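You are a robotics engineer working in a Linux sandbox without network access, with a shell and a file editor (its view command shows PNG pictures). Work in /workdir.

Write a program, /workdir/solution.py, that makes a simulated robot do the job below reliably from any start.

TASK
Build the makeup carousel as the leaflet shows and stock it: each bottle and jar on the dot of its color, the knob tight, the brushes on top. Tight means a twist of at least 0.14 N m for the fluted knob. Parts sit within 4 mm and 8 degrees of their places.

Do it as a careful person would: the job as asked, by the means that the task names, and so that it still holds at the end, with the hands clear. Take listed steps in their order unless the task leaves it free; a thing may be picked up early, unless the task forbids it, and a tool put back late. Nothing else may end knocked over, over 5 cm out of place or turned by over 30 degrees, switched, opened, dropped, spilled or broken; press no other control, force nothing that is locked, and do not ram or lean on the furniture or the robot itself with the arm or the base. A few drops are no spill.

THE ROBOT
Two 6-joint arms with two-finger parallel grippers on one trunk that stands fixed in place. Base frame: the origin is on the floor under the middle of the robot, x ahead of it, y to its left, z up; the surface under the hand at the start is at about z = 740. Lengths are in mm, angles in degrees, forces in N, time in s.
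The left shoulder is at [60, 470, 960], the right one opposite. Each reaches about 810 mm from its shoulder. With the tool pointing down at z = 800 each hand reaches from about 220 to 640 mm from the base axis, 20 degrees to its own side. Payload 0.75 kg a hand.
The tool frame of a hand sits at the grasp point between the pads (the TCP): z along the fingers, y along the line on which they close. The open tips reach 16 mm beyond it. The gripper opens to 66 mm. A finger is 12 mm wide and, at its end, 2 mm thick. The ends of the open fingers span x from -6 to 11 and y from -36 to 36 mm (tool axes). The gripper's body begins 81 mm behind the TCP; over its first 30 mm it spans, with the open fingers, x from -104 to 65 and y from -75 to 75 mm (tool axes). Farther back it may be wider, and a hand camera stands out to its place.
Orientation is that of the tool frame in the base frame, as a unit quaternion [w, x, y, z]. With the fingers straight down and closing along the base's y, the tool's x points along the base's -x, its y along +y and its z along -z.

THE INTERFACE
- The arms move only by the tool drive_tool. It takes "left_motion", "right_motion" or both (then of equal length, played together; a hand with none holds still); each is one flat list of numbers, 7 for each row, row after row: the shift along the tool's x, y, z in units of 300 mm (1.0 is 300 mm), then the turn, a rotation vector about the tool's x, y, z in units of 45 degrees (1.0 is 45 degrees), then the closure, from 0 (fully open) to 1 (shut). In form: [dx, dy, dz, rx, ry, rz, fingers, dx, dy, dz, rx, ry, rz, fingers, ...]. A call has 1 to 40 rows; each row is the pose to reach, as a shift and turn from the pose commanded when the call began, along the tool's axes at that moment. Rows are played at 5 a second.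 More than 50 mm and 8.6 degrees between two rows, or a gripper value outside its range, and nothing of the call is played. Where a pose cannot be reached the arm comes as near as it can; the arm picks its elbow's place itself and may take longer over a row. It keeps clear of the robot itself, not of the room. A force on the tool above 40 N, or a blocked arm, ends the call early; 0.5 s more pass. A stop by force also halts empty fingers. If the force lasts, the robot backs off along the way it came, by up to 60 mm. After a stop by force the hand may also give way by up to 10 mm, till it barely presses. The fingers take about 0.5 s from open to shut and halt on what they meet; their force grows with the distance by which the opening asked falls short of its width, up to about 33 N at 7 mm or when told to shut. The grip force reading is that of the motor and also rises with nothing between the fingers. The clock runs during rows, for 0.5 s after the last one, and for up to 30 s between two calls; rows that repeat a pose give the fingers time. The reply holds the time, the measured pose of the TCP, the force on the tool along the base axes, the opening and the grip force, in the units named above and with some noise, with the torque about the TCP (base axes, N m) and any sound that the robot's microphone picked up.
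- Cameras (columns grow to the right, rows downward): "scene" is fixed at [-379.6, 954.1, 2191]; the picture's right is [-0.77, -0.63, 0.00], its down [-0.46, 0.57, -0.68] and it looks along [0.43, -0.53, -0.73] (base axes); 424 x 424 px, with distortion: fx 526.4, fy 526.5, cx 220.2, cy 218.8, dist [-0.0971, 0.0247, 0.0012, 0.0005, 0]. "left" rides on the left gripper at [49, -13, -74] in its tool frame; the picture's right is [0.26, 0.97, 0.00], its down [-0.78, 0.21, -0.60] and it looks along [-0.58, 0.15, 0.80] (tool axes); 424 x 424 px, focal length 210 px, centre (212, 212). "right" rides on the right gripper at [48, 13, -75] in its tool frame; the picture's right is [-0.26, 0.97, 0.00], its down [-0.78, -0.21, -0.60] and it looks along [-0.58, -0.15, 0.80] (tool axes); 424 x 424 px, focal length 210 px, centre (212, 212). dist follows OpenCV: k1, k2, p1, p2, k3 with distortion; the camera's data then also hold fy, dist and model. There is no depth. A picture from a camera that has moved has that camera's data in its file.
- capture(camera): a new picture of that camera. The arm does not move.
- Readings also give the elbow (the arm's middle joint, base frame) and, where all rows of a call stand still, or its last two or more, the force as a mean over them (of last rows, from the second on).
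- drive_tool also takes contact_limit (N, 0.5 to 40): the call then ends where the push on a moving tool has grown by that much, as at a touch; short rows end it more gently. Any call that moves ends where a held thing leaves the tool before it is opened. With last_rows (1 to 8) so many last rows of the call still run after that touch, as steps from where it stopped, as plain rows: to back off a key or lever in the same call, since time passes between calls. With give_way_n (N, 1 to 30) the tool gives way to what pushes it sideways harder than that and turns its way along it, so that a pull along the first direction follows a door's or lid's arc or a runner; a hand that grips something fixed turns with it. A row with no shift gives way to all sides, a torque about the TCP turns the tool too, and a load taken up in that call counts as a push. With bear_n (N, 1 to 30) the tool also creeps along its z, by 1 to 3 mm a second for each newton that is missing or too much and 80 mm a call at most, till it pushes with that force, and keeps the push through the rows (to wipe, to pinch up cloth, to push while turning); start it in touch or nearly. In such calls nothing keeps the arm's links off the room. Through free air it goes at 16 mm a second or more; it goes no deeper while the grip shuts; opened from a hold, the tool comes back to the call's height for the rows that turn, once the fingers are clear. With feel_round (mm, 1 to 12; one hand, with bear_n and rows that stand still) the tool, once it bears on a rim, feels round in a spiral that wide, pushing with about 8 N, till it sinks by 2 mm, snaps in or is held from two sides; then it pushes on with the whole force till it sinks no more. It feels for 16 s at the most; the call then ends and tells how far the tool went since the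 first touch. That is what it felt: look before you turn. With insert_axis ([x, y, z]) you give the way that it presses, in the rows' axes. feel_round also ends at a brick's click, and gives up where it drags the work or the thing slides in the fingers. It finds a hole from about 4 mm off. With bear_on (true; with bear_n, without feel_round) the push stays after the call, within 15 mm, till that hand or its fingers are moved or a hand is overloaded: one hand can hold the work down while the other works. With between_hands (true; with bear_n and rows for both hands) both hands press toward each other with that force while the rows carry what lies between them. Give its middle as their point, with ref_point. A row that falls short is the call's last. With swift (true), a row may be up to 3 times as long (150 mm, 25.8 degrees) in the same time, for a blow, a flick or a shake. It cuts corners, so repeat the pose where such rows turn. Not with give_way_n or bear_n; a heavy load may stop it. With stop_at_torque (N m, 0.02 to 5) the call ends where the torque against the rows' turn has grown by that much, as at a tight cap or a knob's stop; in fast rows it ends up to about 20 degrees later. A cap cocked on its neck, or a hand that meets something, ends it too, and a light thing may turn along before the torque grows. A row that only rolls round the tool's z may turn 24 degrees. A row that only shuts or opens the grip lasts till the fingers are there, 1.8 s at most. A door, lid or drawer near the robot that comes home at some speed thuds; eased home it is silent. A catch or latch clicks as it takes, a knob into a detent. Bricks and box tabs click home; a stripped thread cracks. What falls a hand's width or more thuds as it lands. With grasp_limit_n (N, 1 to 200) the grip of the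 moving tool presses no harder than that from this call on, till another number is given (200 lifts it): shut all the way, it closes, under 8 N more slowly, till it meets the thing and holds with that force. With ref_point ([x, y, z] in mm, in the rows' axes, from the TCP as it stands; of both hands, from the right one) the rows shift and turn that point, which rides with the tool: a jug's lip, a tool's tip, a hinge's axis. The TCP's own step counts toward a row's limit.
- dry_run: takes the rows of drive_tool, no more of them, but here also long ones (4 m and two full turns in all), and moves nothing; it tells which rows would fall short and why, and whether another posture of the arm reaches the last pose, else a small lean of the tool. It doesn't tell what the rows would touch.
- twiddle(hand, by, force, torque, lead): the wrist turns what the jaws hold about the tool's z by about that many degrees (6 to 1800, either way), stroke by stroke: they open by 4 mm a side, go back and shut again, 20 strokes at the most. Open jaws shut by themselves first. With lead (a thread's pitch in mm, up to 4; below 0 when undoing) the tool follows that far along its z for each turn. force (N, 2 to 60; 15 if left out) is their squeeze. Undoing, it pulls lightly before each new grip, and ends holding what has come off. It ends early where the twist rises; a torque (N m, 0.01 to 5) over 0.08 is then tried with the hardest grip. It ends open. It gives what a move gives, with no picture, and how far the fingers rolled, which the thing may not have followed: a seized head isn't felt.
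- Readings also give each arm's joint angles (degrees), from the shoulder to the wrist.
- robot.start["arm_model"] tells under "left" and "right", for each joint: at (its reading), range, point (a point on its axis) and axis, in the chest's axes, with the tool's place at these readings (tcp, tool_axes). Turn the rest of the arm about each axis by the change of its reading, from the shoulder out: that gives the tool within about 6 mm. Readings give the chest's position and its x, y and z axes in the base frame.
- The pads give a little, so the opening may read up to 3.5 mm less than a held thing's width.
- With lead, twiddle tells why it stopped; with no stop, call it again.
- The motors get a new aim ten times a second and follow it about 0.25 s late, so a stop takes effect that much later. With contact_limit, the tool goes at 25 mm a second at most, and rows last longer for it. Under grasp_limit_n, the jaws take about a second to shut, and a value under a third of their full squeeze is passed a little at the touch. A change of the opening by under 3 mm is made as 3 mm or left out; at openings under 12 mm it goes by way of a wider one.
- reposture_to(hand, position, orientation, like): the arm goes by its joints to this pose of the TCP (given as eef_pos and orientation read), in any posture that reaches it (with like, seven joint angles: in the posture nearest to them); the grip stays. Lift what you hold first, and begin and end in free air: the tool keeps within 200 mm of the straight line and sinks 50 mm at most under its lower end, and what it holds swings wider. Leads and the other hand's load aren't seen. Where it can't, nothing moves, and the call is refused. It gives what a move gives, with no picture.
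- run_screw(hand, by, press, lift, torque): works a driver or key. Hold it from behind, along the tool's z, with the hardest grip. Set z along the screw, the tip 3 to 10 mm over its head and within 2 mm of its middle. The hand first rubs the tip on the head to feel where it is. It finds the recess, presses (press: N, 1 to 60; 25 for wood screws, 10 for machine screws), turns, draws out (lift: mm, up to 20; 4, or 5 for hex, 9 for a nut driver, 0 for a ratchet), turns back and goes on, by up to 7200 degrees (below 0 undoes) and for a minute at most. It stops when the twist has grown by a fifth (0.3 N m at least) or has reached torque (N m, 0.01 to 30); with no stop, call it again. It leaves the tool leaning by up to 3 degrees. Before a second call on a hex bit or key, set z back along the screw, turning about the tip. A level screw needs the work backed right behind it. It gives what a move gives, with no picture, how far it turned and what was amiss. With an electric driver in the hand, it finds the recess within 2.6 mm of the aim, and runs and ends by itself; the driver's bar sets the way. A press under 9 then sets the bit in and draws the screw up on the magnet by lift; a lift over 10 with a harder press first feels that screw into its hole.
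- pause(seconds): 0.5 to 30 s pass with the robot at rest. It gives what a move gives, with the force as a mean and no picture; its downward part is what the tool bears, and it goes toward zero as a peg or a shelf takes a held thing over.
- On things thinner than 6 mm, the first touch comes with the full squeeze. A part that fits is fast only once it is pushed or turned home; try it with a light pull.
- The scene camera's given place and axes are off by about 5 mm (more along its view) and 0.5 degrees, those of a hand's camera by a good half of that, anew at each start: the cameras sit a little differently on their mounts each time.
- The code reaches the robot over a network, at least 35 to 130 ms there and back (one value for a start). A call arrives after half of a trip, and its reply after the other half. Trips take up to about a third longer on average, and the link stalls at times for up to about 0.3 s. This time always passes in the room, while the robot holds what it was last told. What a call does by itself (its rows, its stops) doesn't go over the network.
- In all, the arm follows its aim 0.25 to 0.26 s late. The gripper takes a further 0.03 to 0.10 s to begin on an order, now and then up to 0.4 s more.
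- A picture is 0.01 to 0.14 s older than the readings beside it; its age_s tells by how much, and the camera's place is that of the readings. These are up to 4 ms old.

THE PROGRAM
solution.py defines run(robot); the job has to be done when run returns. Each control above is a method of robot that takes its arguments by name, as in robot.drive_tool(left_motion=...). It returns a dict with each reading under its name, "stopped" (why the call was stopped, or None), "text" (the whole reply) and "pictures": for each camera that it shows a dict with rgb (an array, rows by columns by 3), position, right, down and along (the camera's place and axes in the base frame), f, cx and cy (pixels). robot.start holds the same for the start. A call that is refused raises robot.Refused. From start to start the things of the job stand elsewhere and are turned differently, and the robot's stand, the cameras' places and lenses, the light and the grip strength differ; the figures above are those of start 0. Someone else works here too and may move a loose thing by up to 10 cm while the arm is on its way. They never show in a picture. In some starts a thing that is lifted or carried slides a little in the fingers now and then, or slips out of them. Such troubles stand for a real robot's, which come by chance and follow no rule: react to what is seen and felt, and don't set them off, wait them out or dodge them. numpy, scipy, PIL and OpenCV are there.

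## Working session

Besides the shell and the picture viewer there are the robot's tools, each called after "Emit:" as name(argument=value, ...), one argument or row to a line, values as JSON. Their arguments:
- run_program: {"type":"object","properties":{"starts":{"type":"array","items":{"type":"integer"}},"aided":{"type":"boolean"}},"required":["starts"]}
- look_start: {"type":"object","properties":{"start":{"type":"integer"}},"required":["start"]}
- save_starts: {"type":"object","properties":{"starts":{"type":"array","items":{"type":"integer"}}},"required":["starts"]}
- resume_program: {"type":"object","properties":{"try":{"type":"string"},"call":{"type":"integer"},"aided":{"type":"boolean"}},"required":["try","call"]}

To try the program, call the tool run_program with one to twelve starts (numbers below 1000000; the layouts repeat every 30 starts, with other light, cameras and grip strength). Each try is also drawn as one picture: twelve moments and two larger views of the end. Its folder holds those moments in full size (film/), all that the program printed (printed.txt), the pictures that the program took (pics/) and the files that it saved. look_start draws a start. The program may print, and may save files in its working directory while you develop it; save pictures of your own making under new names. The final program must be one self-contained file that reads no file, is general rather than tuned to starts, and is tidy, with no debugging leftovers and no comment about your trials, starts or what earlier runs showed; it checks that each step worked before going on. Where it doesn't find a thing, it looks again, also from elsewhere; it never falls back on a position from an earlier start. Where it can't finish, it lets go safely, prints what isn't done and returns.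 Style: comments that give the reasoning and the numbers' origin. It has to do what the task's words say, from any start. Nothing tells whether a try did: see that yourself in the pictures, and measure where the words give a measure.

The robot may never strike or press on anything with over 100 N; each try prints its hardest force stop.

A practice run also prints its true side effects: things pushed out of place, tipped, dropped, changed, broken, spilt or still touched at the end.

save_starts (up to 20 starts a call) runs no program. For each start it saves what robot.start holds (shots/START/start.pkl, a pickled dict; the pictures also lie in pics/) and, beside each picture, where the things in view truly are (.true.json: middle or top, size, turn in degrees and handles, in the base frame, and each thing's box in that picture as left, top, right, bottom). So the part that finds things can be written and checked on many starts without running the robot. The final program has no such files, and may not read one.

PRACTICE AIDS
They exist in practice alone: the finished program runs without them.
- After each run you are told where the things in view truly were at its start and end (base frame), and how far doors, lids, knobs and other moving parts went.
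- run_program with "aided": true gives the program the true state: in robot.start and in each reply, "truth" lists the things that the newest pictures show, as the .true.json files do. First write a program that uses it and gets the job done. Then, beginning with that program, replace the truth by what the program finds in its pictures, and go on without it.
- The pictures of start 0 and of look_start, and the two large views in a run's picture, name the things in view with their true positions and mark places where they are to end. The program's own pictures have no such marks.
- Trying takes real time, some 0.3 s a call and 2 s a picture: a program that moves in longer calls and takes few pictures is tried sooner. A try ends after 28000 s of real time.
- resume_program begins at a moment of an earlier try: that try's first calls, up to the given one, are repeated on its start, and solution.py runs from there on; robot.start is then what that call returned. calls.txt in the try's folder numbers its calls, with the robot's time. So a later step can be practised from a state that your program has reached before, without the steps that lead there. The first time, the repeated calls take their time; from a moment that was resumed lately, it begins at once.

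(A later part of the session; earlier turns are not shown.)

```bash
cd /workdir && cat src/a_head.py src/b_shape.py src/c_parts.py
```

```text
"""Builds and stocks the makeup carousel.

Units are mm, degrees and N. Poses are 4x4 matrices in the base frame unless a name says
otherwise; a part's own frame has its origin in the middle of its underside, z up.
"""
import collections
import contextlib
import copy
import functools
import itertools

import cv2
import numpy as np
from scipy.optimize import linear_sum_assignment
from scipy.spatial.transform import Rotation

TABLE_Z = 740.0
UP = np.array([0.0, 0.0, 1.0])


# ------------------------------------------------------------------------------ geometry

def turn(axis, degrees):
    """Rotation matrix about axis 0, 1 or 2."""
    c, s = np.cos(np.radians(degrees)), np.sin(np.radians(degrees))
    i, j = (axis + 1) % 3, (axis + 2) % 3
    R = np.eye(3)
    R[i, i], R[i, j], R[j, i], R[j, j] = c, -s, s, c
    return R


def pose(position=(0, 0, 0), R=None):
    T = np.eye(4)
    T[:3, 3] = position
    if R is not None:
        T[:3, :3] = R
    return T


def upright(x, y, z, yaw=0.0):
    return pose((x, y, z), turn(2, yaw))


def inverse(T):
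    return pose(-T[:3, :3].T @ T[:3, 3], T[:3, :3].T)


def carry(T, points):
    return np.asarray(points, float) @ T[:3, :3].T + T[:3, 3]


def nudge(d):
    """The pose for a shift d[:3] and a rotation vector d[3:] in degrees."""
    return pose(d[:3], cv2.Rodrigues(np.radians(np.asarray(d[3:], float)))[0])


def offset(A, B):
    """The d for which A @ nudge(d) is B."""
    D = inverse(A) @ B
    return np.r_[D[:3, 3], Rotation.from_matrix(D[:3, :3]).as_rotvec(degrees=True)]


def transfer(T):
    """The matrix that turns a nudge of the frame T into the same nudge of the frame T is given in."""
    R, (x, y, z) = T[:3, :3], np.radians(T[:3, 3])
    return np.block([[R, np.array([[0, -z, y], [z, 0, -x], [-y, x, 0]]) @ R], [np.zeros((3, 3)), R]])


def firmness(spreads, about=np.eye(4)):
    """Inverse covariance of a part's pose, from six spreads that hold in the frame `about` of it."""
    A = transfer(inverse(about)) / np.array(spreads, float)[:, None]
    return A.T @ A


def shifted(T, by):
    return pose(by) @ T


def raised(T, by):
    return shifted(T, UP * by)


def spun(T, degrees, pivot=None):
    """The pose T, turned about the vertical through a point (its own origin, if none is given)."""
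    pivot = T[:3, 3] if pivot is None else np.asarray(pivot, float)
    return upright(*pivot, degrees) @ shifted(T, -pivot)


def unturned(T):
    """The frame at the origin of T that has the base's axes, given in the frame T."""
    return pose(R=T[:3, :3].T)


def yaw_of(T):
    return np.degrees(np.arctan2(T[1, 0], T[0, 0]))


def lean_of(T):
    return np.degrees(np.arccos(np.clip(T[2, 2], -1, 1)))


def wrap(angle, period=360.0):
    return (angle + period / 2) % period - period / 2


def heading(v):
    return np.degrees(np.arctan2(v[1], v[0]))


def norm(v):
    return float(np.linalg.norm(v))


def unit(v):
    v = np.asarray(v, float)
    return v / np.maximum(np.linalg.norm(v, axis=-1, keepdims=True), 1e-9)


# -------------------------------------------------------------------------------- shapes

# What is known of the colour on the inner side of an edge, as a direction in RGB.
CUES = collections.defaultdict(lambda: (0, 0, 0), white=(1, 1, 1), black=(-1, -1, -1), red=(1, -1, 0),
                               pink=(1, -1, 0), teal=(-1, 1, 0), blue=(-1, 0, 1), purple=(0, -1, 1),
                               **dict.fromkeys(("gold", "yellow", "tan", "brown", "bristle"), (1, 0, -1)))


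class Shape:
    """A part as the camera sees it: points on its edges, and painted solids that can hide them."""

    def __init__(self, spacing=1.93):
        self.spacing = spacing
        self.marks = np.zeros((0, 9))   # point, tangent (the inner side on its left), cue
        self.flanks = []
        self.ridges = np.zeros((0, 15))   # marks, and the normals of the two faces that meet there
        self.solids = []

    def _mark(self, points, tangents, paint):
        columns = np.broadcast_arrays(points, tangents, np.array(CUES[paint], float))
        self.marks = np.vstack([self.marks, np.hstack(columns)])

    def line(self, a, b, paint=None):
        a, b = np.array(a, float), np.array(b, float)
        n = max(1, round(norm(b - a) / self.spacing))
        self._mark(a + np.outer((np.arange(n) + 0.5) / n, b - a), unit(b - a), paint)

    def loop(self, corners, z, paint=None, hole=False):
        corners = list(corners[::-1] if hole else corners)
        for a, b in zip(corners, corners[1:] + corners[:1]):
            self.line((*a, z), (*b, z), paint)

    def circle(self, r, z, paint=None, at=(0, 0), hole=False):
        n = max(10, round(2 * np.pi * r / self.spacing))
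        a = np.arange(n) * 2 * np.pi / n
        ring = np.c_[np.cos(a), np.sin(a), 0 * a]
        self._mark(ring * r + (*at, z), np.cross(UP, ring) * (-1 if hole else 1), paint)

    def flank(self, r0, z0, r1, z1, paint=None, at=(0, 0)):
        """The outline of a cone's or cylinder's side, which moves with the viewpoint."""
        self.flanks.append((r0, z0, r1, z1, CUES[paint], np.array([*at, 0.0])))

    def plate(self, paint, corners, half, T):
        """A thin plate in the x-z plane of T. Its edges lie too close together to be told apart, so
        only those count that make its outline."""
        for a, b in zip(corners, np.roll(corners, -1, 0)):
            for y in (-half, half):
                edge = Shape(self.spacing)
                edge.line(*carry(T, np.insert([a, b] if y < 0 else [b, a], 1, y, axis=1)), paint)
                normals = np.array([(0, y, 0), (b[1] - a[1], 0, a[0] - b[0])]) @ T[:3, :3].T
                self.ridges = np.vstack([self.ridges, np.c_[edge.marks, np.tile(normals.ravel(), (len(edge.marks), 1))]])
        faces = prism(corners, -half, half, T[:3, :3] @ turn(0, 90))
        faces[:, 3] += faces[:, :3] @ T[:3, 3]
        self.solid(paint, faces)

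    def solid(self, paint, outer, bore=None):
        self.solids.append((paint, outer, bore))

    def barrel(self, paint, r, z0, z1, at=(0, 0), bore=None):
        self.flank(r, z0, r, z1, paint, at)
        self.solid(paint, prism(polygon(r, at), z0, z1), bore and prism(polygon(bore * 1.01, at), z0 - 1, z1 + 1))

    def block(self, paint, corners, z0, z1):
        self.loop(corners, z1)
        for c in corners:
            self.line((*c, z0), (*c, z1))
        self.solid(paint, prism(corners, z0, z1))

    def joined(self, other, height):
        """This shape with the edges of another one that stands on its axis."""
        both = copy.copy(self)
        both.marks = np.vstack([self.marks, other.marks + np.r_[UP * height, np.zeros(6)]])
        both.flanks = self.flanks + [(r0, z0 + height, r1, z1 + height, *rest) for r0, z0, r1, z1, *rest in other.flanks]
        return both

    def edges(self, eye):
        """All edge points for a viewpoint in the part's frame, hidden ones included."""
        facing = np.einsum("nfk,nk->fn", self.ridges[:, 9:].reshape(-1, 2, 3), eye - self.ridges[:, :3]) > 0
        ridges = self.ridges[:, :9].copy()
        ridges[:, 3:6] *= np.subtract(*facing, dtype=int)[:, None]
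        marks, below = [self.marks, ridges], None
        for r0, z0, r1, z1, cue, at in self.flanks:
            e = eye - at
            slope = (r1 - r0) / (z1 - z0)
            spread = np.arccos(np.clip((r0 + slope * (e[2] - z0)) / max(norm(e[:2]), 1e-6), -1, 1))
            n = max(1, round((z1 - z0) / self.spacing))
            t = (np.arange(n)[:, None] + 0.5) / n
            for way in (1, -1):
                angle = np.arctan2(e[1], e[0]) + way * spread
                out = np.array([np.cos(angle), np.sin(angle), 0])
                a, b = at + out * r0 + UP * z0, at + out * r1 + UP * z1
                # Seen from inside the cone's shadow, the side has no outline.
                tangent = unit(b - a) * way * (0.15 < spread < np.pi - 0.15)
                marks.append(np.hstack(np.broadcast_arrays(a + t * (b - a), tangent, np.array(cue, float))))
                if below and below[:2] == (r0, z0):   # between two sides, it runs along their ridge
                    angles = np.arctan2(e[1], e[0]) + way * np.arange(below[2], spread, self.spacing / r0)
                    ring = np.c_[np.cos(angles), np.sin(angles), 0 * angles]
                    marks.append(np.c_[at + ring * r0 + UP * z0, np.cross(UP, ring), np.tile(cue, (len(ring), 1))])
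            below = (r1, z1, spread)
        return np.vstack(marks)

    def cast(self, points, eye, margin=0.0):
        """For each point, the solid that the eye sees on the way to it (-1 for none) and how far
        that is along the way from the point (0) to the eye (1)."""
        which, where = np.full(len(points), -1), np.zeros(len(points))
        for k, (_, outer, bore) in enumerate(self.solids):
            near, far = crossing(outer, points, eye, -margin)
            i = np.flatnonzero(far > near)
            if bore is not None and len(i):
                enter, leave = crossing(bore, points[i], eye, margin)
                far[i] = np.where(leave < far[i], far[i], np.minimum(enter, far[i]))
            seen = far > np.maximum(near, where)
            which[seen], where[seen] = k, far[seen]
        return which, where

    def hides(self, points, eye):
        return self.cast(points, eye, 0.2)[0] >= 0

    def distance(self, points):
        """How far each point lies outside the part, at the least."""
        return np.min([outside(outer, points) if bore is None else
                       np.maximum(outside(outer, points), -outside(bore, points))
                       for _, outer, bore in self.solids], 0)


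def polygon(r, at=(0, 0)):
    n = 24 if r < 40 else 48
    a = np.arange(n) * 2 * np.pi / n
    return np.c_[np.cos(a), np.sin(a)] * r + at


def rectangle(length, width, at=(0, 0), yaw=0):
    corners = np.array([(-1, -1), (1, -1), (1, 1), (-1, 1)]) * (length / 2, width / 2) + at
    return corners @ turn(2, yaw)[:2, :2].T


def prism(corners, z0, z1, R=np.eye(3)):
    """A convex prism as rows (normal, distance) of its faces; corners run anticlockwise."""
    corners = np.asarray(corners, float)
    sides = unit(np.roll(corners, -1, 0) - corners)
    normals = np.c_[sides[:, 1], -sides[:, 0], 0 * sides[:, 0]]
    distances = np.r_[(normals[:, :2] * corners).sum(1), z1, -z0]
    return np.c_[np.vstack([normals, UP, -UP]) @ R.T, distances]


def outside(faces, points):
    return (points @ faces[:, :3].T - faces[:, 3]).max(1)


def crossing(faces, points, eye, margin):
    """From where to where (0 to 1) the way from each point to the eye is inside a convex solid."""
    start = points @ faces[:, :3].T - faces[:, 3] - margin
    fall = start - (faces[:, :3] @ eye - faces[:, 3] - margin)
    t = start / np.where(np.abs(fall) < 1e-9, 1e-9, fall)
    entering = fall > -1e-9
    return np.where(entering, t, 0).max(1).clip(0), np.where(entering, 1, t).min(1).clip(None, 1)


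# --------------------------------------------------------------------------------- parts
# All sizes were measured in close-up pictures of the hand cameras.

def foot_shape():
    s = Shape(2.93)
    s.circle(72.5, 14)
    s.solid("gold", prism(polygon(72.5), 0, 14))
    s.barrel("steel", 8, 14, 49)
    s.circle(5.4, 52)
    return s


def ring_shape():
    s = Shape()
    s.barrel("steel", 28, 1, 12, bore=8.55)
    s.circle(28, 1)
    s.circle(28, 12)
    s.circle(8.55, 12, hole=True)
    return s


# The turntable's pockets: the middle, the kind of thing that fits, and the pocket's turn.
POCKETS = [((36.55, 72.6), "jar"), ((72.6, 36.55), "jar"), ((72.6, -36.55), "lacquer"), ((36.55, -72.6), "lacquer"),
           ((-54.1, -56.0), "perfume"), ((-36.55, 72.6), "foundation"), ((-72.6, 36.55), "foundation")]
FLOOR, POCKET_TOP = 5.0, 19.0   # heights on the turntable


def turntable_shape():
    s = Shape(2.93)
    s.circle(113, 20.2, "white")
    s.circle(109.25, 20.2, "white", hole=True)
    s.solid("white", prism(polygon(113), 0, 20.2), prism(polygon(109.9), FLOOR - 0.5, 99))
    for at, kind in POCKETS:
        if kind in ("jar", "lacquer"):
            inner, outer = (20.65, 23.75) if kind == "jar" else (15.5, 18.65)
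            s.circle(outer, POCKET_TOP, "white", at)
            s.circle(inner, POCKET_TOP - 1, "white", at, hole=True)
            outer, inner = polygon(outer, at), polygon(inner * 1.01, at)
        else:
            sizes = ((48.0, 25.3), (55.0, 32.8)) if kind == "perfume" else ((29.3, 29.3), (36.9, 36.9))
            inner, outer = (rectangle(*size, at) for size in sizes)
            s.loop(outer, POCKET_TOP, "white")
            s.loop(inner, POCKET_TOP - 1, "white", hole=True)
        s.solid("white", prism(outer, FLOOR, POCKET_TOP), prism(inner, 0, 99))
        s.circle(10.8, FLOOR + 0.3, "black", at)
    for yaw, y in itertools.product(range(0, 360, 90), (4.8, -4.8)):
        wall = rectangle(24.5, 1.85, (97.2, y), yaw)
        s.loop(wall, 20.3, "white")
        s.solid("white", prism(wall, FLOOR, 20.3))
    s.loop(rectangle(24, 24), 36.2)
    s.solid("white", prism(rectangle(24, 24), FLOOR, 36.2))
    return s


def jar_shape(paint):
    s = Shape()
    s.barrel(paint, 19.9, 3, 28.5)
    s.circle(19.9, 3, paint)
    s.circle(19.8, 28.5)
    s.barrel(None, 20.1, 28.5, 39.5)   # the lid's side mirrors whatever is near
    s.solid("steel", prism(polygon(20.1), 39.5, 40))
    s.circle(20.1, 40)
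    return s


def lacquer_shape(paint):
    s = Shape()
    s.barrel(paint, 15, 1, 37)
    s.circle(15, 1, paint)
    s.circle(15, 37)
    s.solid(paint, prism(polygon(11), 37, 40))
    s.barrel("black", 8.08, 41.7, 74)
    s.circle(8.08, 41.7, "black")
    s.circle(8.08, 74)
    return s


def bottle_shape(paint, length, width, shoulder, cap, top):
    s = Shape()
    s.block(paint, rectangle(length, width), 1, shoulder)
    s.loop(rectangle(length, width), 1, paint)
    s.barrel(cap, 9.2, shoulder, top)
    s.circle(9.2, top)
    return s


def column_shape():
    s = Shape()
    s.block("white", rectangle(32, 32), 0, 102.3)
    s.loop(rectangle(32, 32), 0)
    s.block("white", rectangle(16, 16), 102.3, 106.3)
    s.barrel("steel", 4, 106.3, 122)
    s.circle(4, 122)
    for yaw, y in itertools.product(range(0, 360, 90), (3.9, -3.9)):
        s.block("white", rectangle(7, 3.2, (19.5, y), yaw), 0, 98)
    return s


PLATE = np.array([(-44, 0), (44, 0), (44, 50), (7.9, 100), (-44, 100)], float)   # x and z; tall side at -x


def divider_shape():
    s = Shape()
    s.plate("pink", PLATE, 2, np.eye(4))
    return s


RACK_SLOTS = [upright(0, 42 - 28 * i, 4, 180 * i) for i in range(4)]


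def rack_shape(dividers=()):
    s = Shape(2.93)
    s.block("rack", rectangle(104.3, 116.4), 0, 19.75)
    s.loop(rectangle(104.3, 116.4), 0)
    for slot in RACK_SLOTS:
        s.loop(rectangle(90, 5.5, slot[:2, 3]), 19.75, hole=True)
    for T in dividers:
        s.plate("pink", PLATE, 2, T)
    return s


CUPS = [48.3 * turn(2, 45 + 90 * i)[:2, 0] for i in range(4)]
DECK_FLOOR = 6.9


def deck_shape():
    s = Shape(2.93)
    s.circle(69, 1, "pink")
    s.circle(69.5, DECK_FLOOR)
    s.loop(rectangle(16.8, 16.8), DECK_FLOOR, hole=True)
    s.solid("pink", prism(polygon(69.5), 0, DECK_FLOOR), prism(rectangle(16.8, 16.8), -1, 9))
    for at in CUPS:
        s.barrel("pink", 15.7, DECK_FLOOR, 19.2, at, bore=12.4)
        s.circle(15.4, 20.7, at=at)
        s.circle(12.4, 19.9, at=at, hole=True)
    return s


def knob_shape():
    s = Shape(1.47)
    s.barrel(None, 8.7, 0, 20)   # the hub and the flutes mirror whatever is near
    s.circle(8.7, 0)
    s.barrel(None, 14.7, 20, 34)
    s.circle(14.4, 20)
    s.solid("gold", prism(polygon(11.9), 34, 37))
    s.circle(11.9, 37)
    return s


def brush_shape():
    s = Shape()
    s.barrel("black", 11.5, 1.2, 30.7)
    s.circle(11.5, 1.2, "black")
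    s.barrel(None, 11.8, 30.7, 41.3)   # the ferrule mirrors whatever is near
    s.circle(11.8, 30.7)
    s.circle(11.9, 41.3)
    head = ((11.5, 41.3), (15.9, 56), (17.3, 61.5), (14.9, 68.5))
    for low, high in zip(head, head[1:]):
        s.flank(*low, *high, "bristle")
    s.circle(*head[-1])
    for r, z0, z1 in ((11.5, 41.3, 48), (13.5, 48, 56), (15.9, 56, 65), (14.9, 65, 68.5)):
        s.solid("bristle", prism(polygon(r), z0, z1))
    return s


# A finger's corners in the tool's frame, y counted from half the gap: the four of its tip,
# then the same four at its root (near the camera or far, inner or outer).
FINGER = np.array([(7.1, 0.6, 17.1), (-2.8, 0.6, 17.1), (7.1, 3.6, 17.1), (-2.8, 3.6, 17.1),
                   (23, 7.9, -54), (-29, 7.9, -54), (20.6, 36.7, -54), (-29, 30, -54)])


def fingers(gap):
    return [(FINGER + (0, gap / 2, 0)) * (1, way, 1) for way in (1, -1)]


def fingers_shape(gap):
    """The edges with which the open fingers stand out against the room."""
    s = Shape(1.47)
    for way, c in zip((1, -1), fingers(gap)):
        run = [c[2] + 0.38 * (c[6] - c[2]), c[2], c[0], c[1], c[1] + 0.8 * (c[5] - c[1])][::way]
        for a, b in zip(run, run[1:]):
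            if norm(a - b) > 5:
                s.line(a, b, "black")
    return s


@functools.cache
def hand_balls(side, gap):
    """Balls (middle and radius, in the tool's frame) that fill a hand, up to its wrist."""
    share = np.linspace(0, 1, 12)[:, None, None] ** 1.5
    edges = np.vstack([(c[:4] + share * (c[4:] - c[:4])).reshape(-1, 3) for c in fingers(gap)])
    body = ([(0, y, -83, 23) for y in np.linspace(-56, 56, 7)]   # the rail
            + [(x, way * (gap / 2 + 20), -54, 17) for x in (-12, 8) for way in (1, -1)]   # the fingers' roots
            + [(54, 13 * MIRROR[side], -80, 16), (-80, -8, -120, 28), (-80, 8, -120, 28)]   # cameras
            + [(0, 0, z, 38) for z in (-125, -160, -200)])
    return np.vstack([np.c_[edges, np.zeros(len(edges))], body])
```

```bash
cd /workdir && cat src/d_view.py src/e_kin.py src/f_cal.py
```

```text
# ------------------------------------------------------------------------------ pictures

FAINTEST_EDGE = 4.0   # grey levels a pixel: about twice what the grain makes
EDGE_NOISE = 0.8      # px; neighbouring points err together, so more than one point's scatter

# Each paint's log(R/G), log(B/G) and log brightness, less those of the table top, which takes
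# out a camera's cast and exposure.
GREY = np.array([0.09, 0.11])
PAINTS = {"table": (0, 0, -0.05), "white": (0.09, 0.11, 0.1), "steel": (0.09, 0.12, 0.1), "black": (0.09, 0.08, -1.2),
          "gold": (0.29, -0.33, -0.1), "pink": (0.37, 0.16, 0), "rack": (0.17, 0.14, -0.2),
          "red": (0.95, 0.12, -0.6), "purple": (0.37, 0.68, -0.45), "yellow": (0.21, -0.6, -0.4),
          "teal": (-0.52, 0.04, -0.55), "blue": (-0.25, 0.41, -0.15), "tan": (0.27, -0.145, -0.1),
          "brown": (0.43, -0.23, -0.7), "bristle": (0.38, -0.08, -0.4)}

# A fitted pose, its inverse covariance, the share of the visible outline that lies on edges,
# and the share of the outline that is visible.
Fit = collections.namedtuple("Fit", "T info match visible")


def evidence(fit):
    """How much speaks for a fit. About a quarter of any outline finds edges by chance."""
    return fit.visible * (fit.match - 0.25)


def tint(rgb):
    logs = np.log(np.asarray(rgb, np.float32) + 4)
    return np.stack([logs[..., 0] - logs[..., 1], logs[..., 2] - logs[..., 1], logs.mean(-1)], -1)


def likeness(tints, paint):
    """From 0 to 1, how well tints (relative to the table's) go with a paint."""
    if paint == "ground":   # the table, or the robot's black plate behind it
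        return np.maximum(likeness(tints, "table"), 0.6 * likeness(tints, "black"))
    ideal = np.array(PAINTS[paint], np.float32)
    off = tints - ideal
    if paint == "black":
        return np.clip((-0.5 - tints[..., 2]) / 0.4, 0, 1) * (np.abs(off[..., :2]).max(-1) < 0.25)
    # Gloss, shade and blur change a paint's saturation and brightness much more than its hue.
    depth = norm(ideal[:2] - GREY)
    x, y = unit(ideal[:2] - GREY) if depth > 0.05 else (1, 0)
    miss = (((off[..., 0] * x + off[..., 1] * y) / (0.04 + 0.45 * depth ** 1.5)) ** 2
            + ((off[..., 1] * x - off[..., 0] * y) / (0.04 + 0.07 * depth)) ** 2 + (off[..., 2] / 0.6) ** 2)
    return 1 / (1 + (miss / 2) ** 2)


class Picture:
    """One picture of a hand camera, with the arm's calibration and its joint readings then."""

    def __init__(self, data, calibration, q):
        self.data, self.calibration, self.q = data, calibration, q
        self.skew = np.zeros(3)   # a correction of the camera's place
        self.focal = data["f"]
        # The given centre counts from the picture's corner, arrays from the first pixel's middle.
        self.centre = np.array([data["cx"], data["cy"]]) - 0.5
        self.smooth = self.blurred(0.6)
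        self.open = np.ones(self.smooth.shape[:2], bool)

    def blurred(self, by):
        return cv2.GaussianBlur(np.asarray(self.data["rgb"], np.float32), (0, 0), by)

    @property
    def camera(self):
        return shifted(self.calibration.tool(self.q) @ self.calibration.mount(), self.skew)

    def slopes(self):
        soft = self.blurred(1.0)
        return (np.stack([cv2.Sobel(soft, -1, 1, 0), cv2.Sobel(soft, -1, 0, 1)], -1) / 8).astype(np.float16)

    def tints(self):
        soft = self.blurred(1.0)
        tints = tint(soft)
        red, blue = tints[..., 0], tints[..., 1]
        green = self.open & (np.abs(red + blue + 0.25) < 0.12) & (np.abs(red - blue - 0.08) < 0.32)
        tints -= np.median(tints[green], 0) if green.sum() > 500 else np.float32((-0.04, -0.2, 4.85))
        # An overexposed pixel has lost the camera's cast along with its colour.
        tints[(soft.min(-1) > 215) & (soft.max(-1) > 243)] = PAINTS["white"]
        return tints

    def cover_fingers(self, gap):
        covered = np.zeros(self.open.shape, np.uint8)
        covered[-40:] = 1   # the gripper's rail
        for corners in fingers(gap):
            pixels = self.project(carry(inverse(self.calibration.mount()), corners))
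            cv2.fillConvexPoly(covered, cv2.convexHull(np.rint(pixels).astype(np.int32)), 1)
        self.open = cv2.dilate(covered, np.ones((5, 5), np.uint8)) == 0

    def project(self, points):
        return points[..., :2] / np.maximum(points[..., 2:], 1.0) * self.focal + self.centre

    def rays(self, pixels):
        flat = (np.asarray(pixels, float) - self.centre) / self.focal
        return np.concatenate([flat, np.ones_like(flat[..., :1])], -1)

    def shows(self, pixels):
        i = np.rint(pixels).astype(int)
        size = np.array(self.open.shape[::-1])
        inside = ((i >= 3) & (i < size - 3)).all(-1)
        i = np.clip(i, 0, size - 1)
        return inside & self.open[i[..., 1], i[..., 0]]

    def sample(self, pixels):
        pixels = pixels.astype(np.float32)
        return cv2.remap(self.smooth, pixels[..., 0], pixels[..., 1], cv2.INTER_CUBIC, borderMode=cv2.BORDER_REPLICATE)

    def outline(self, marks, T):
        """Pixels and inward normals of edge points of a part at T (in the camera's frame)."""
        points = carry(T, marks[:, :3])
        pixels = self.project(points)
        run = self.project(points + marks[:, 3:6] @ T[:3, :3].T) - pixels
        return pixels, unit(run)[:, ::-1] * (1, -1), np.linalg.norm(run, axis=1) * points[:, 2] / self.focal

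    def visible(self, shape, T, others=(), most=4000):
        """Which of a shape's edge points this picture shows; others are (shape, pose) in the way."""
        eye = inverse(T)[:3, 3]
        marks = shape.edges(eye)
        marks = marks[::1 + len(marks) // most]
        pixels, _, length = self.outline(marks, T)
        seen = self.shows(pixels) & (length > 0.12) & (carry(T, marks[:, :3])[:, 2] > 15)
        for other, where in [(shape, T), *others]:
            i = np.flatnonzero(seen)
            back = inverse(where)
            seen[i] = ~other.hides(carry(back @ T, marks[i, :3]), back[:3, 3])
        return marks, seen

    def edge_strength(self, pixels, normals, cues, steps):
        """Colour slope across each edge at the given steps along its normal."""
        along = normals[:, ::-1] * (1, -1)
        grid = pixels[:, None] + np.r_[steps[0] - 0.5, steps, steps[-1] + 0.5][:, None] * normals[:, None]
        colour = sum(self.sample(grid + k * along[:, None]) for k in (-1, 0, 1)) / 3
        slope = colour[:, 2:] - colour[:, :-2]
        agrees = (slope * cues[:, None]).sum(-1) >= 0
        return np.linalg.norm(slope, axis=-1) * agrees

    def nearest_edges(self, pixels, normals, cues, reach):
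        """How far along each normal the likeliest edge lies, and its strength (0 for none)."""
        steps = np.arange(-np.ceil(reach) - 0.5, np.ceil(reach) + 0.6, 0.5)
        s = self.edge_strength(pixels, normals, cues, steps)
        before, here, after = s[:, :-2], s[:, 1:-1], s[:, 2:]
        peak = (here >= before) & (here > after) & (here > FAINTEST_EDGE)
        merit = peak * np.sqrt(here) * np.exp(-0.5 * (steps[1:-1] / (0.6 * reach)) ** 2)
        row, k = np.arange(len(s)), merit.argmax(1)
        a, b, c = before[row, k], here[row, k], after[row, k]
        fine = np.clip(0.25 * (a - c) / np.minimum(a - 2 * b + c, -1e-6), -0.25, 0.25)
        return steps[1:-1][k] + fine, b * peak[row, k]

    def fit(self, shape, T, prior, others=(), reaches=(4, 3, 2.5, 2, 1.5, 1.5), start=None):
        """Slides a shape onto the picture's edges; prior is the firmness of the expected pose T."""
        expected, T = T, T if start is None else start
        for i, reach in enumerate(reaches):
            if i % 3 == 0:
                marks, seen = self.visible(shape, T, others)
                marks = marks[seen]
            if len(marks) < 12:
                return Fit(T, np.zeros((6, 6)), 0.0, 0.0)
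            pixels, normals, _ = self.outline(marks, T)
            points = carry(T, marks[:, :3])
            # Close up, the shapes' own errors of about 0.6 mm are more than a pixel.
            slack = np.clip(0.6 * self.focal / points[:, 2], 0.9, 1.8)
            reach = max(reach, np.median(slack) + 0.6)
            gaps, strength = self.nearest_edges(pixels, normals, marks[:, 6:], reach)
            pull = np.c_[normals, -(normals * points[:, :2]).sum(1) / points[:, 2]] * self.focal / points[:, 2:]
            pull = pull @ T[:3, :3]
            J = np.c_[pull, np.radians(np.cross(marks[:, :3], pull))]
            step, back = np.zeros(6), offset(T, expected)
            for _ in range(3):
                miss = gaps - J @ step
                weight = np.minimum(strength / 15, 1) / (1 + (miss * 4 / reach) ** 2) / EDGE_NOISE ** 2
                info = J.T @ (J * weight[:, None])
                step = np.linalg.solve(info + prior, J.T @ (weight * gaps) + prior @ back)
            T = T @ nudge(step)
        return Fit(T, info, float(np.mean((strength > 0) & (np.abs(miss) < slack))), len(marks) / len(seen))

    def search(self, shape, guesses, span, others=()):
        """Slides each guess by up to span pixels onto the most edges. Returns (score, pose) of each."""
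        results = []
        for T in guesses:
            marks, seen = self.visible(shape, T, others, most=400)
            marks = marks[seen]
            if len(marks) < 12:
                results.append((0.0, T))
                continue
            pixels, normals, _ = self.outline(marks, T)
            grid = np.rint(pixels).astype(int)[:, :, None] + np.arange(-span, span + 1)
            grid = np.clip(grid, 0, len(self.open) - 1)
            slope = np.einsum("nvuck,nk->nvuc", self.slopes[grid[:, 1, :, None], grid[:, 0, None, :]], normals)
            agrees = np.einsum("nvuc,nc->nvu", slope, marks[:, 6:]) >= 0
            score = (np.minimum(np.linalg.norm(slope, axis=-1), 12) * agrees).mean(0)
            v, u = np.unravel_index(score.argmax(), score.shape)
            results.append((score.max(), self.slid(T, pixels.mean(0), (u - span, v - span))))
        return results

    def slid(self, T, pixel, by):
        """The pose T, swung about the camera so that its picture moves by so many pixels."""
        swing = np.cross(unit(self.rays(pixel)), unit(self.rays(np.add(pixel, by))))
        return nudge(np.r_[0, 0, 0, np.degrees(swing)]) @ T

# ---------------------------------------------------------------------------- kinematics

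# Link sizes as robot.start["arm_model"] gives them. Joints are counted as on the right arm;
# the left one's waist and rolls run the other way.
SHOULDER = {"left": np.array([60.0, 470.0, 960.0]), "right": np.array([60.0, -470.0, 960.0])}
MIRROR = {"left": -1, "right": 1}
UPPER_ARM, FOREARM, HAND = np.array([59.55, 0.0, 300.0]), 300.0, 199.8
CRANK = np.degrees(np.arctan2(UPPER_ARM[0], UPPER_ARM[2]))
POINTING_DOWN = np.diag([-1.0, 1.0, -1.0])


def chain(side, q):
    """The tool's pose for six joint angles, and a point and the axis of each joint."""
    waist = turn(2, q[0])
    upper = waist @ turn(1, q[1])
    fore = upper @ turn(1, q[2])
    rolled = fore @ turn(2, q[3])
    R = rolled @ turn(1, q[4]) @ turn(2, q[5])
    shoulder = SHOULDER[side]
    elbow = shoulder + upper @ UPPER_ARM
    wrist = elbow + fore[:, 2] * FOREARM
    return (pose(wrist + R[:, 2] * HAND, R), np.array([shoulder, shoulder, elbow, wrist, wrist, wrist]),
            np.array([UP, waist[:, 1], waist[:, 1], fore[:, 2], rolled[:, 1], R[:, 2]]))


def jacobian(side, q):
    """Shift and turn of the tool, in its own axes, for a degree of each joint."""
    T, points, axes = chain(side, q)
    R = T[:3, :3]
    return np.hstack([np.radians(np.cross(axes, T[:3, 3] - points)) @ R, axes @ R]).T


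def solve_joints(side, T):
    """Joint angles (elbow up, wrist bent forward) for a tool pose, or None beyond the reach."""
    wrist = T[:3, 3] - T[:3, 2] * HAND - SHOULDER[side]
    upper = norm(UPPER_ARM)
    cosine = (wrist @ wrist - upper ** 2 - FOREARM ** 2) / (2 * upper * FOREARM)
    if abs(cosine) > 1:
        return None
    bend = np.arccos(cosine)
    rise = np.arctan2(norm(wrist[:2]), wrist[2]) - np.arctan2(FOREARM * np.sin(bend), upper + FOREARM * cosine)
    q = [heading(wrist), np.degrees(rise) - CRANK, np.degrees(bend) + CRANK]
    M = (turn(2, q[0]) @ turn(1, q[1] + q[2])).T @ T[:3, :3]
    return np.array(q + [heading(M[:2, 2]), lean_of(M), heading((-M[2, 0], M[2, 1]))])


def strain(q):
    """How awkward a posture is: 0 well inside the joints' ranges, infinite outside them."""
    if q is None:
        return np.inf
    # The limits keep some degrees for corrections, and keep off the straight elbow and wrist.
    room = np.minimum(q - (-100, -95, 27, -100, 8, -160), (130, 69.2, 165, 100, 120, 160) - q)
    return np.inf if room.min() < 0 else float((np.clip(1 - room / (10, 11, 30, 60, 30, 30), 0, 1) ** 2).sum())


def read_joints(side, reply):
    """Joint angles from a reply: those given to 0.1 degrees, sharpened by the tool's pose."""
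    s = MIRROR[side]
    q = np.array(reply[side + "_joint angles"])[[0, 1, 3, 4, 5, 6]] * (s, 1, 1, s, 1, s)
    w, x, y, z = reply[side + "_orientation"]
    T = pose(reply[side + "_eef_pos"], Rotation.from_quat([x, y, z, w]).as_matrix())
    weight = 1 / np.array([0.1, 0.1, 0.1, 0.06, 0.06, 0.06])
    A = np.vstack([jacobian(side, q) * weight[:, None], np.eye(6) / 0.04])
    b = np.r_[offset(chain(side, q)[0], T) * weight, np.zeros(6)]
    return q + np.linalg.lstsq(A, b, rcond=None)[0]


def gravity_load(side, q, mass=0.0):
    """Rough torque (N m) of the links' weight, and of a held mass (kg), on each joint."""
    T, points, axes = chain(side, q)
    weights = [(1, 0.8, 0.35 * points[1] + 0.65 * points[2]), (2, 0.75, (points[2] + points[3]) / 2),
               (5, 0.8, carry(T, (-10, 0, -110))), (5, mass, T[:3, 3])]
    torque = np.zeros(6)
    for last, kilos, centre in weights:
        arm = centre - points[:last + 1]
        torque[:last + 1] += kilos * 9.81e-3 * (arm[:, 0] * axes[:last + 1, 1] - arm[:, 1] * axes[:last + 1, 0])
    return torque


def camera_mount(side):
    """A hand camera's nominal pose in the tool's frame."""
    s = MIRROR[side]
    along, right = unit((-0.5765, -0.1526 * s, 0.8027)), unit((-0.2555 * s, 0.9668, 0))
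    right = unit(right - along * (right @ along))
    return pose((48.22, 12.78 * s, -74.5), np.stack([right, np.cross(along, right), along], 1))


# --------------------------------------------------------------------------- calibration

class Calibration:
    """How an arm truly lies, given its readings.

    The values are six joint offsets, six flex rates (degrees per N m of weight) and the camera's
    displacement on its mount. Their spreads follow from the stated errors: some degrees at the
    fingertips, and a good half of 5 mm and 0.5 degrees for the mount.
    """
    SPREAD = np.array([1.5, 0.7, 1.0, 3.0, 1.5, 1.5, 1e-3, 0.04, 0.2, 0.3, 0.3, 1e-3, 4, 3, 5, 0.3, 0.3, 0.3])

    def __init__(self, side):
        self.side = side
        self.values = np.zeros(18)
        self.sag = 0.0   # how much lower the hand lies near the table than the values have it

    def true_joints(self, q):
        return q + self.values[:6] + self.values[6:12] * gravity_load(self.side, q)

    def tool(self, q):
        return raised(chain(self.side, self.true_joints(q))[0], -self.sag)

    def mount(self):
        return nudge(self.values[12:]) @ camera_mount(self.side)

    def reading_for(self, T):
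        """The joint readings at which the tool truly lies at T, or None."""
        q = solve_joints(self.side, raised(T, self.sag))
        if q is None:
            return None
        rough = q - self.values[:6]
        return rough - self.values[6:12] * gravity_load(self.side, rough)

    def sensitivity(self, q):
        """The camera's nudge, in the tool's frame, for a unit of each value."""
        J = jacobian(self.side, self.true_joints(q))
        return np.hstack([J, J * gravity_load(self.side, q), np.eye(6)])


# What a camera saw: the arm's calibration and joint readings, a key for the part (None for the
# arm's own fingers), and the part's fit in the camera's frame.
Sighting = collections.namedtuple("Sighting", "calibration q key fit")
ON_TABLE = (300, 300, 0.4, 0.2, 0.2, 60)   # spreads of a part that stands on the table


def adjust(sightings, places):
    """Solves for the arms' calibrations and the places of the parts (a dict of poses) together."""
    owners = list(dict.fromkeys(s.calibration for s in sightings))
    column = {c: 18 * i for i, c in enumerate(owners)}
    column.update({key: 18 * len(owners) + 6 * i for i, key in enumerate(places)})
    size = 18 * len(owners) + 6 * len(places)
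    level = {key: upright(*T[:2, 3], T[2, 3], yaw_of(T)) for key, T in places.items()}
    for tolerance in (1e3, 100, 30, 10, 10):
        H, g, misses = np.zeros((size, size)), np.zeros(size), []
        for c in owners:
            i = slice(column[c], column[c] + 18)
            H[i, i], g[i] = np.diag(c.SPREAD ** -2.0), -c.values / c.SPREAD ** 2
        for key, T in places.items():
            i = slice(column[key], column[key] + 6)
            H[i, i] = firmness(ON_TABLE)
            g[i] = H[i, i] @ offset(T, level[key])
        for c, q, key, fit in sightings:
            J = np.zeros((6, size))
            in_tool = np.eye(4) if key is None else inverse(c.tool(q)) @ places[key]
            if key is None:
                J[:, column[c] + 12:column[c] + 18] = -np.eye(6)
            else:
                J[:, column[c]:column[c] + 18] = -transfer(inverse(in_tool)) @ c.sensitivity(q)
                J[:, column[key]:column[key] + 6] = np.eye(6)
            # Even a perfect fit leaves the readings' noise, about 0.3 mm and 0.08 degrees, and
            # blur falsifies a part's size, and with it its distance and lean, a little.
            noise = np.linalg.inv(firmness((0.3, 0.3, 0.3, 0.08, 0.08, 0.08), inverse(fit.T)))
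            if key is not None:
                ray = np.r_[0.015 * inverse(fit.T)[:3, 3], 0, 0, 0]
                noise += np.outer(ray, ray) + np.diag([0, 0, 0, 0.3, 0.3, 0])
            info = np.linalg.solve(np.eye(6) + fit.info @ noise, fit.info)
            miss = offset(inverse(c.mount()) @ in_tool, fit.T)
            misses.append(miss @ info @ miss)
            info = info / (1 + misses[-1] / tolerance)
            H += J.T @ info @ J
            g += J.T @ info @ miss
        step = np.linalg.solve(H, g)
        for c in owners:
            c.values += step[column[c]:column[c] + 18]
        for key in places:
            places[key] = places[key] @ nudge(step[column[key]:column[key] + 6])
    return np.array(misses)
```

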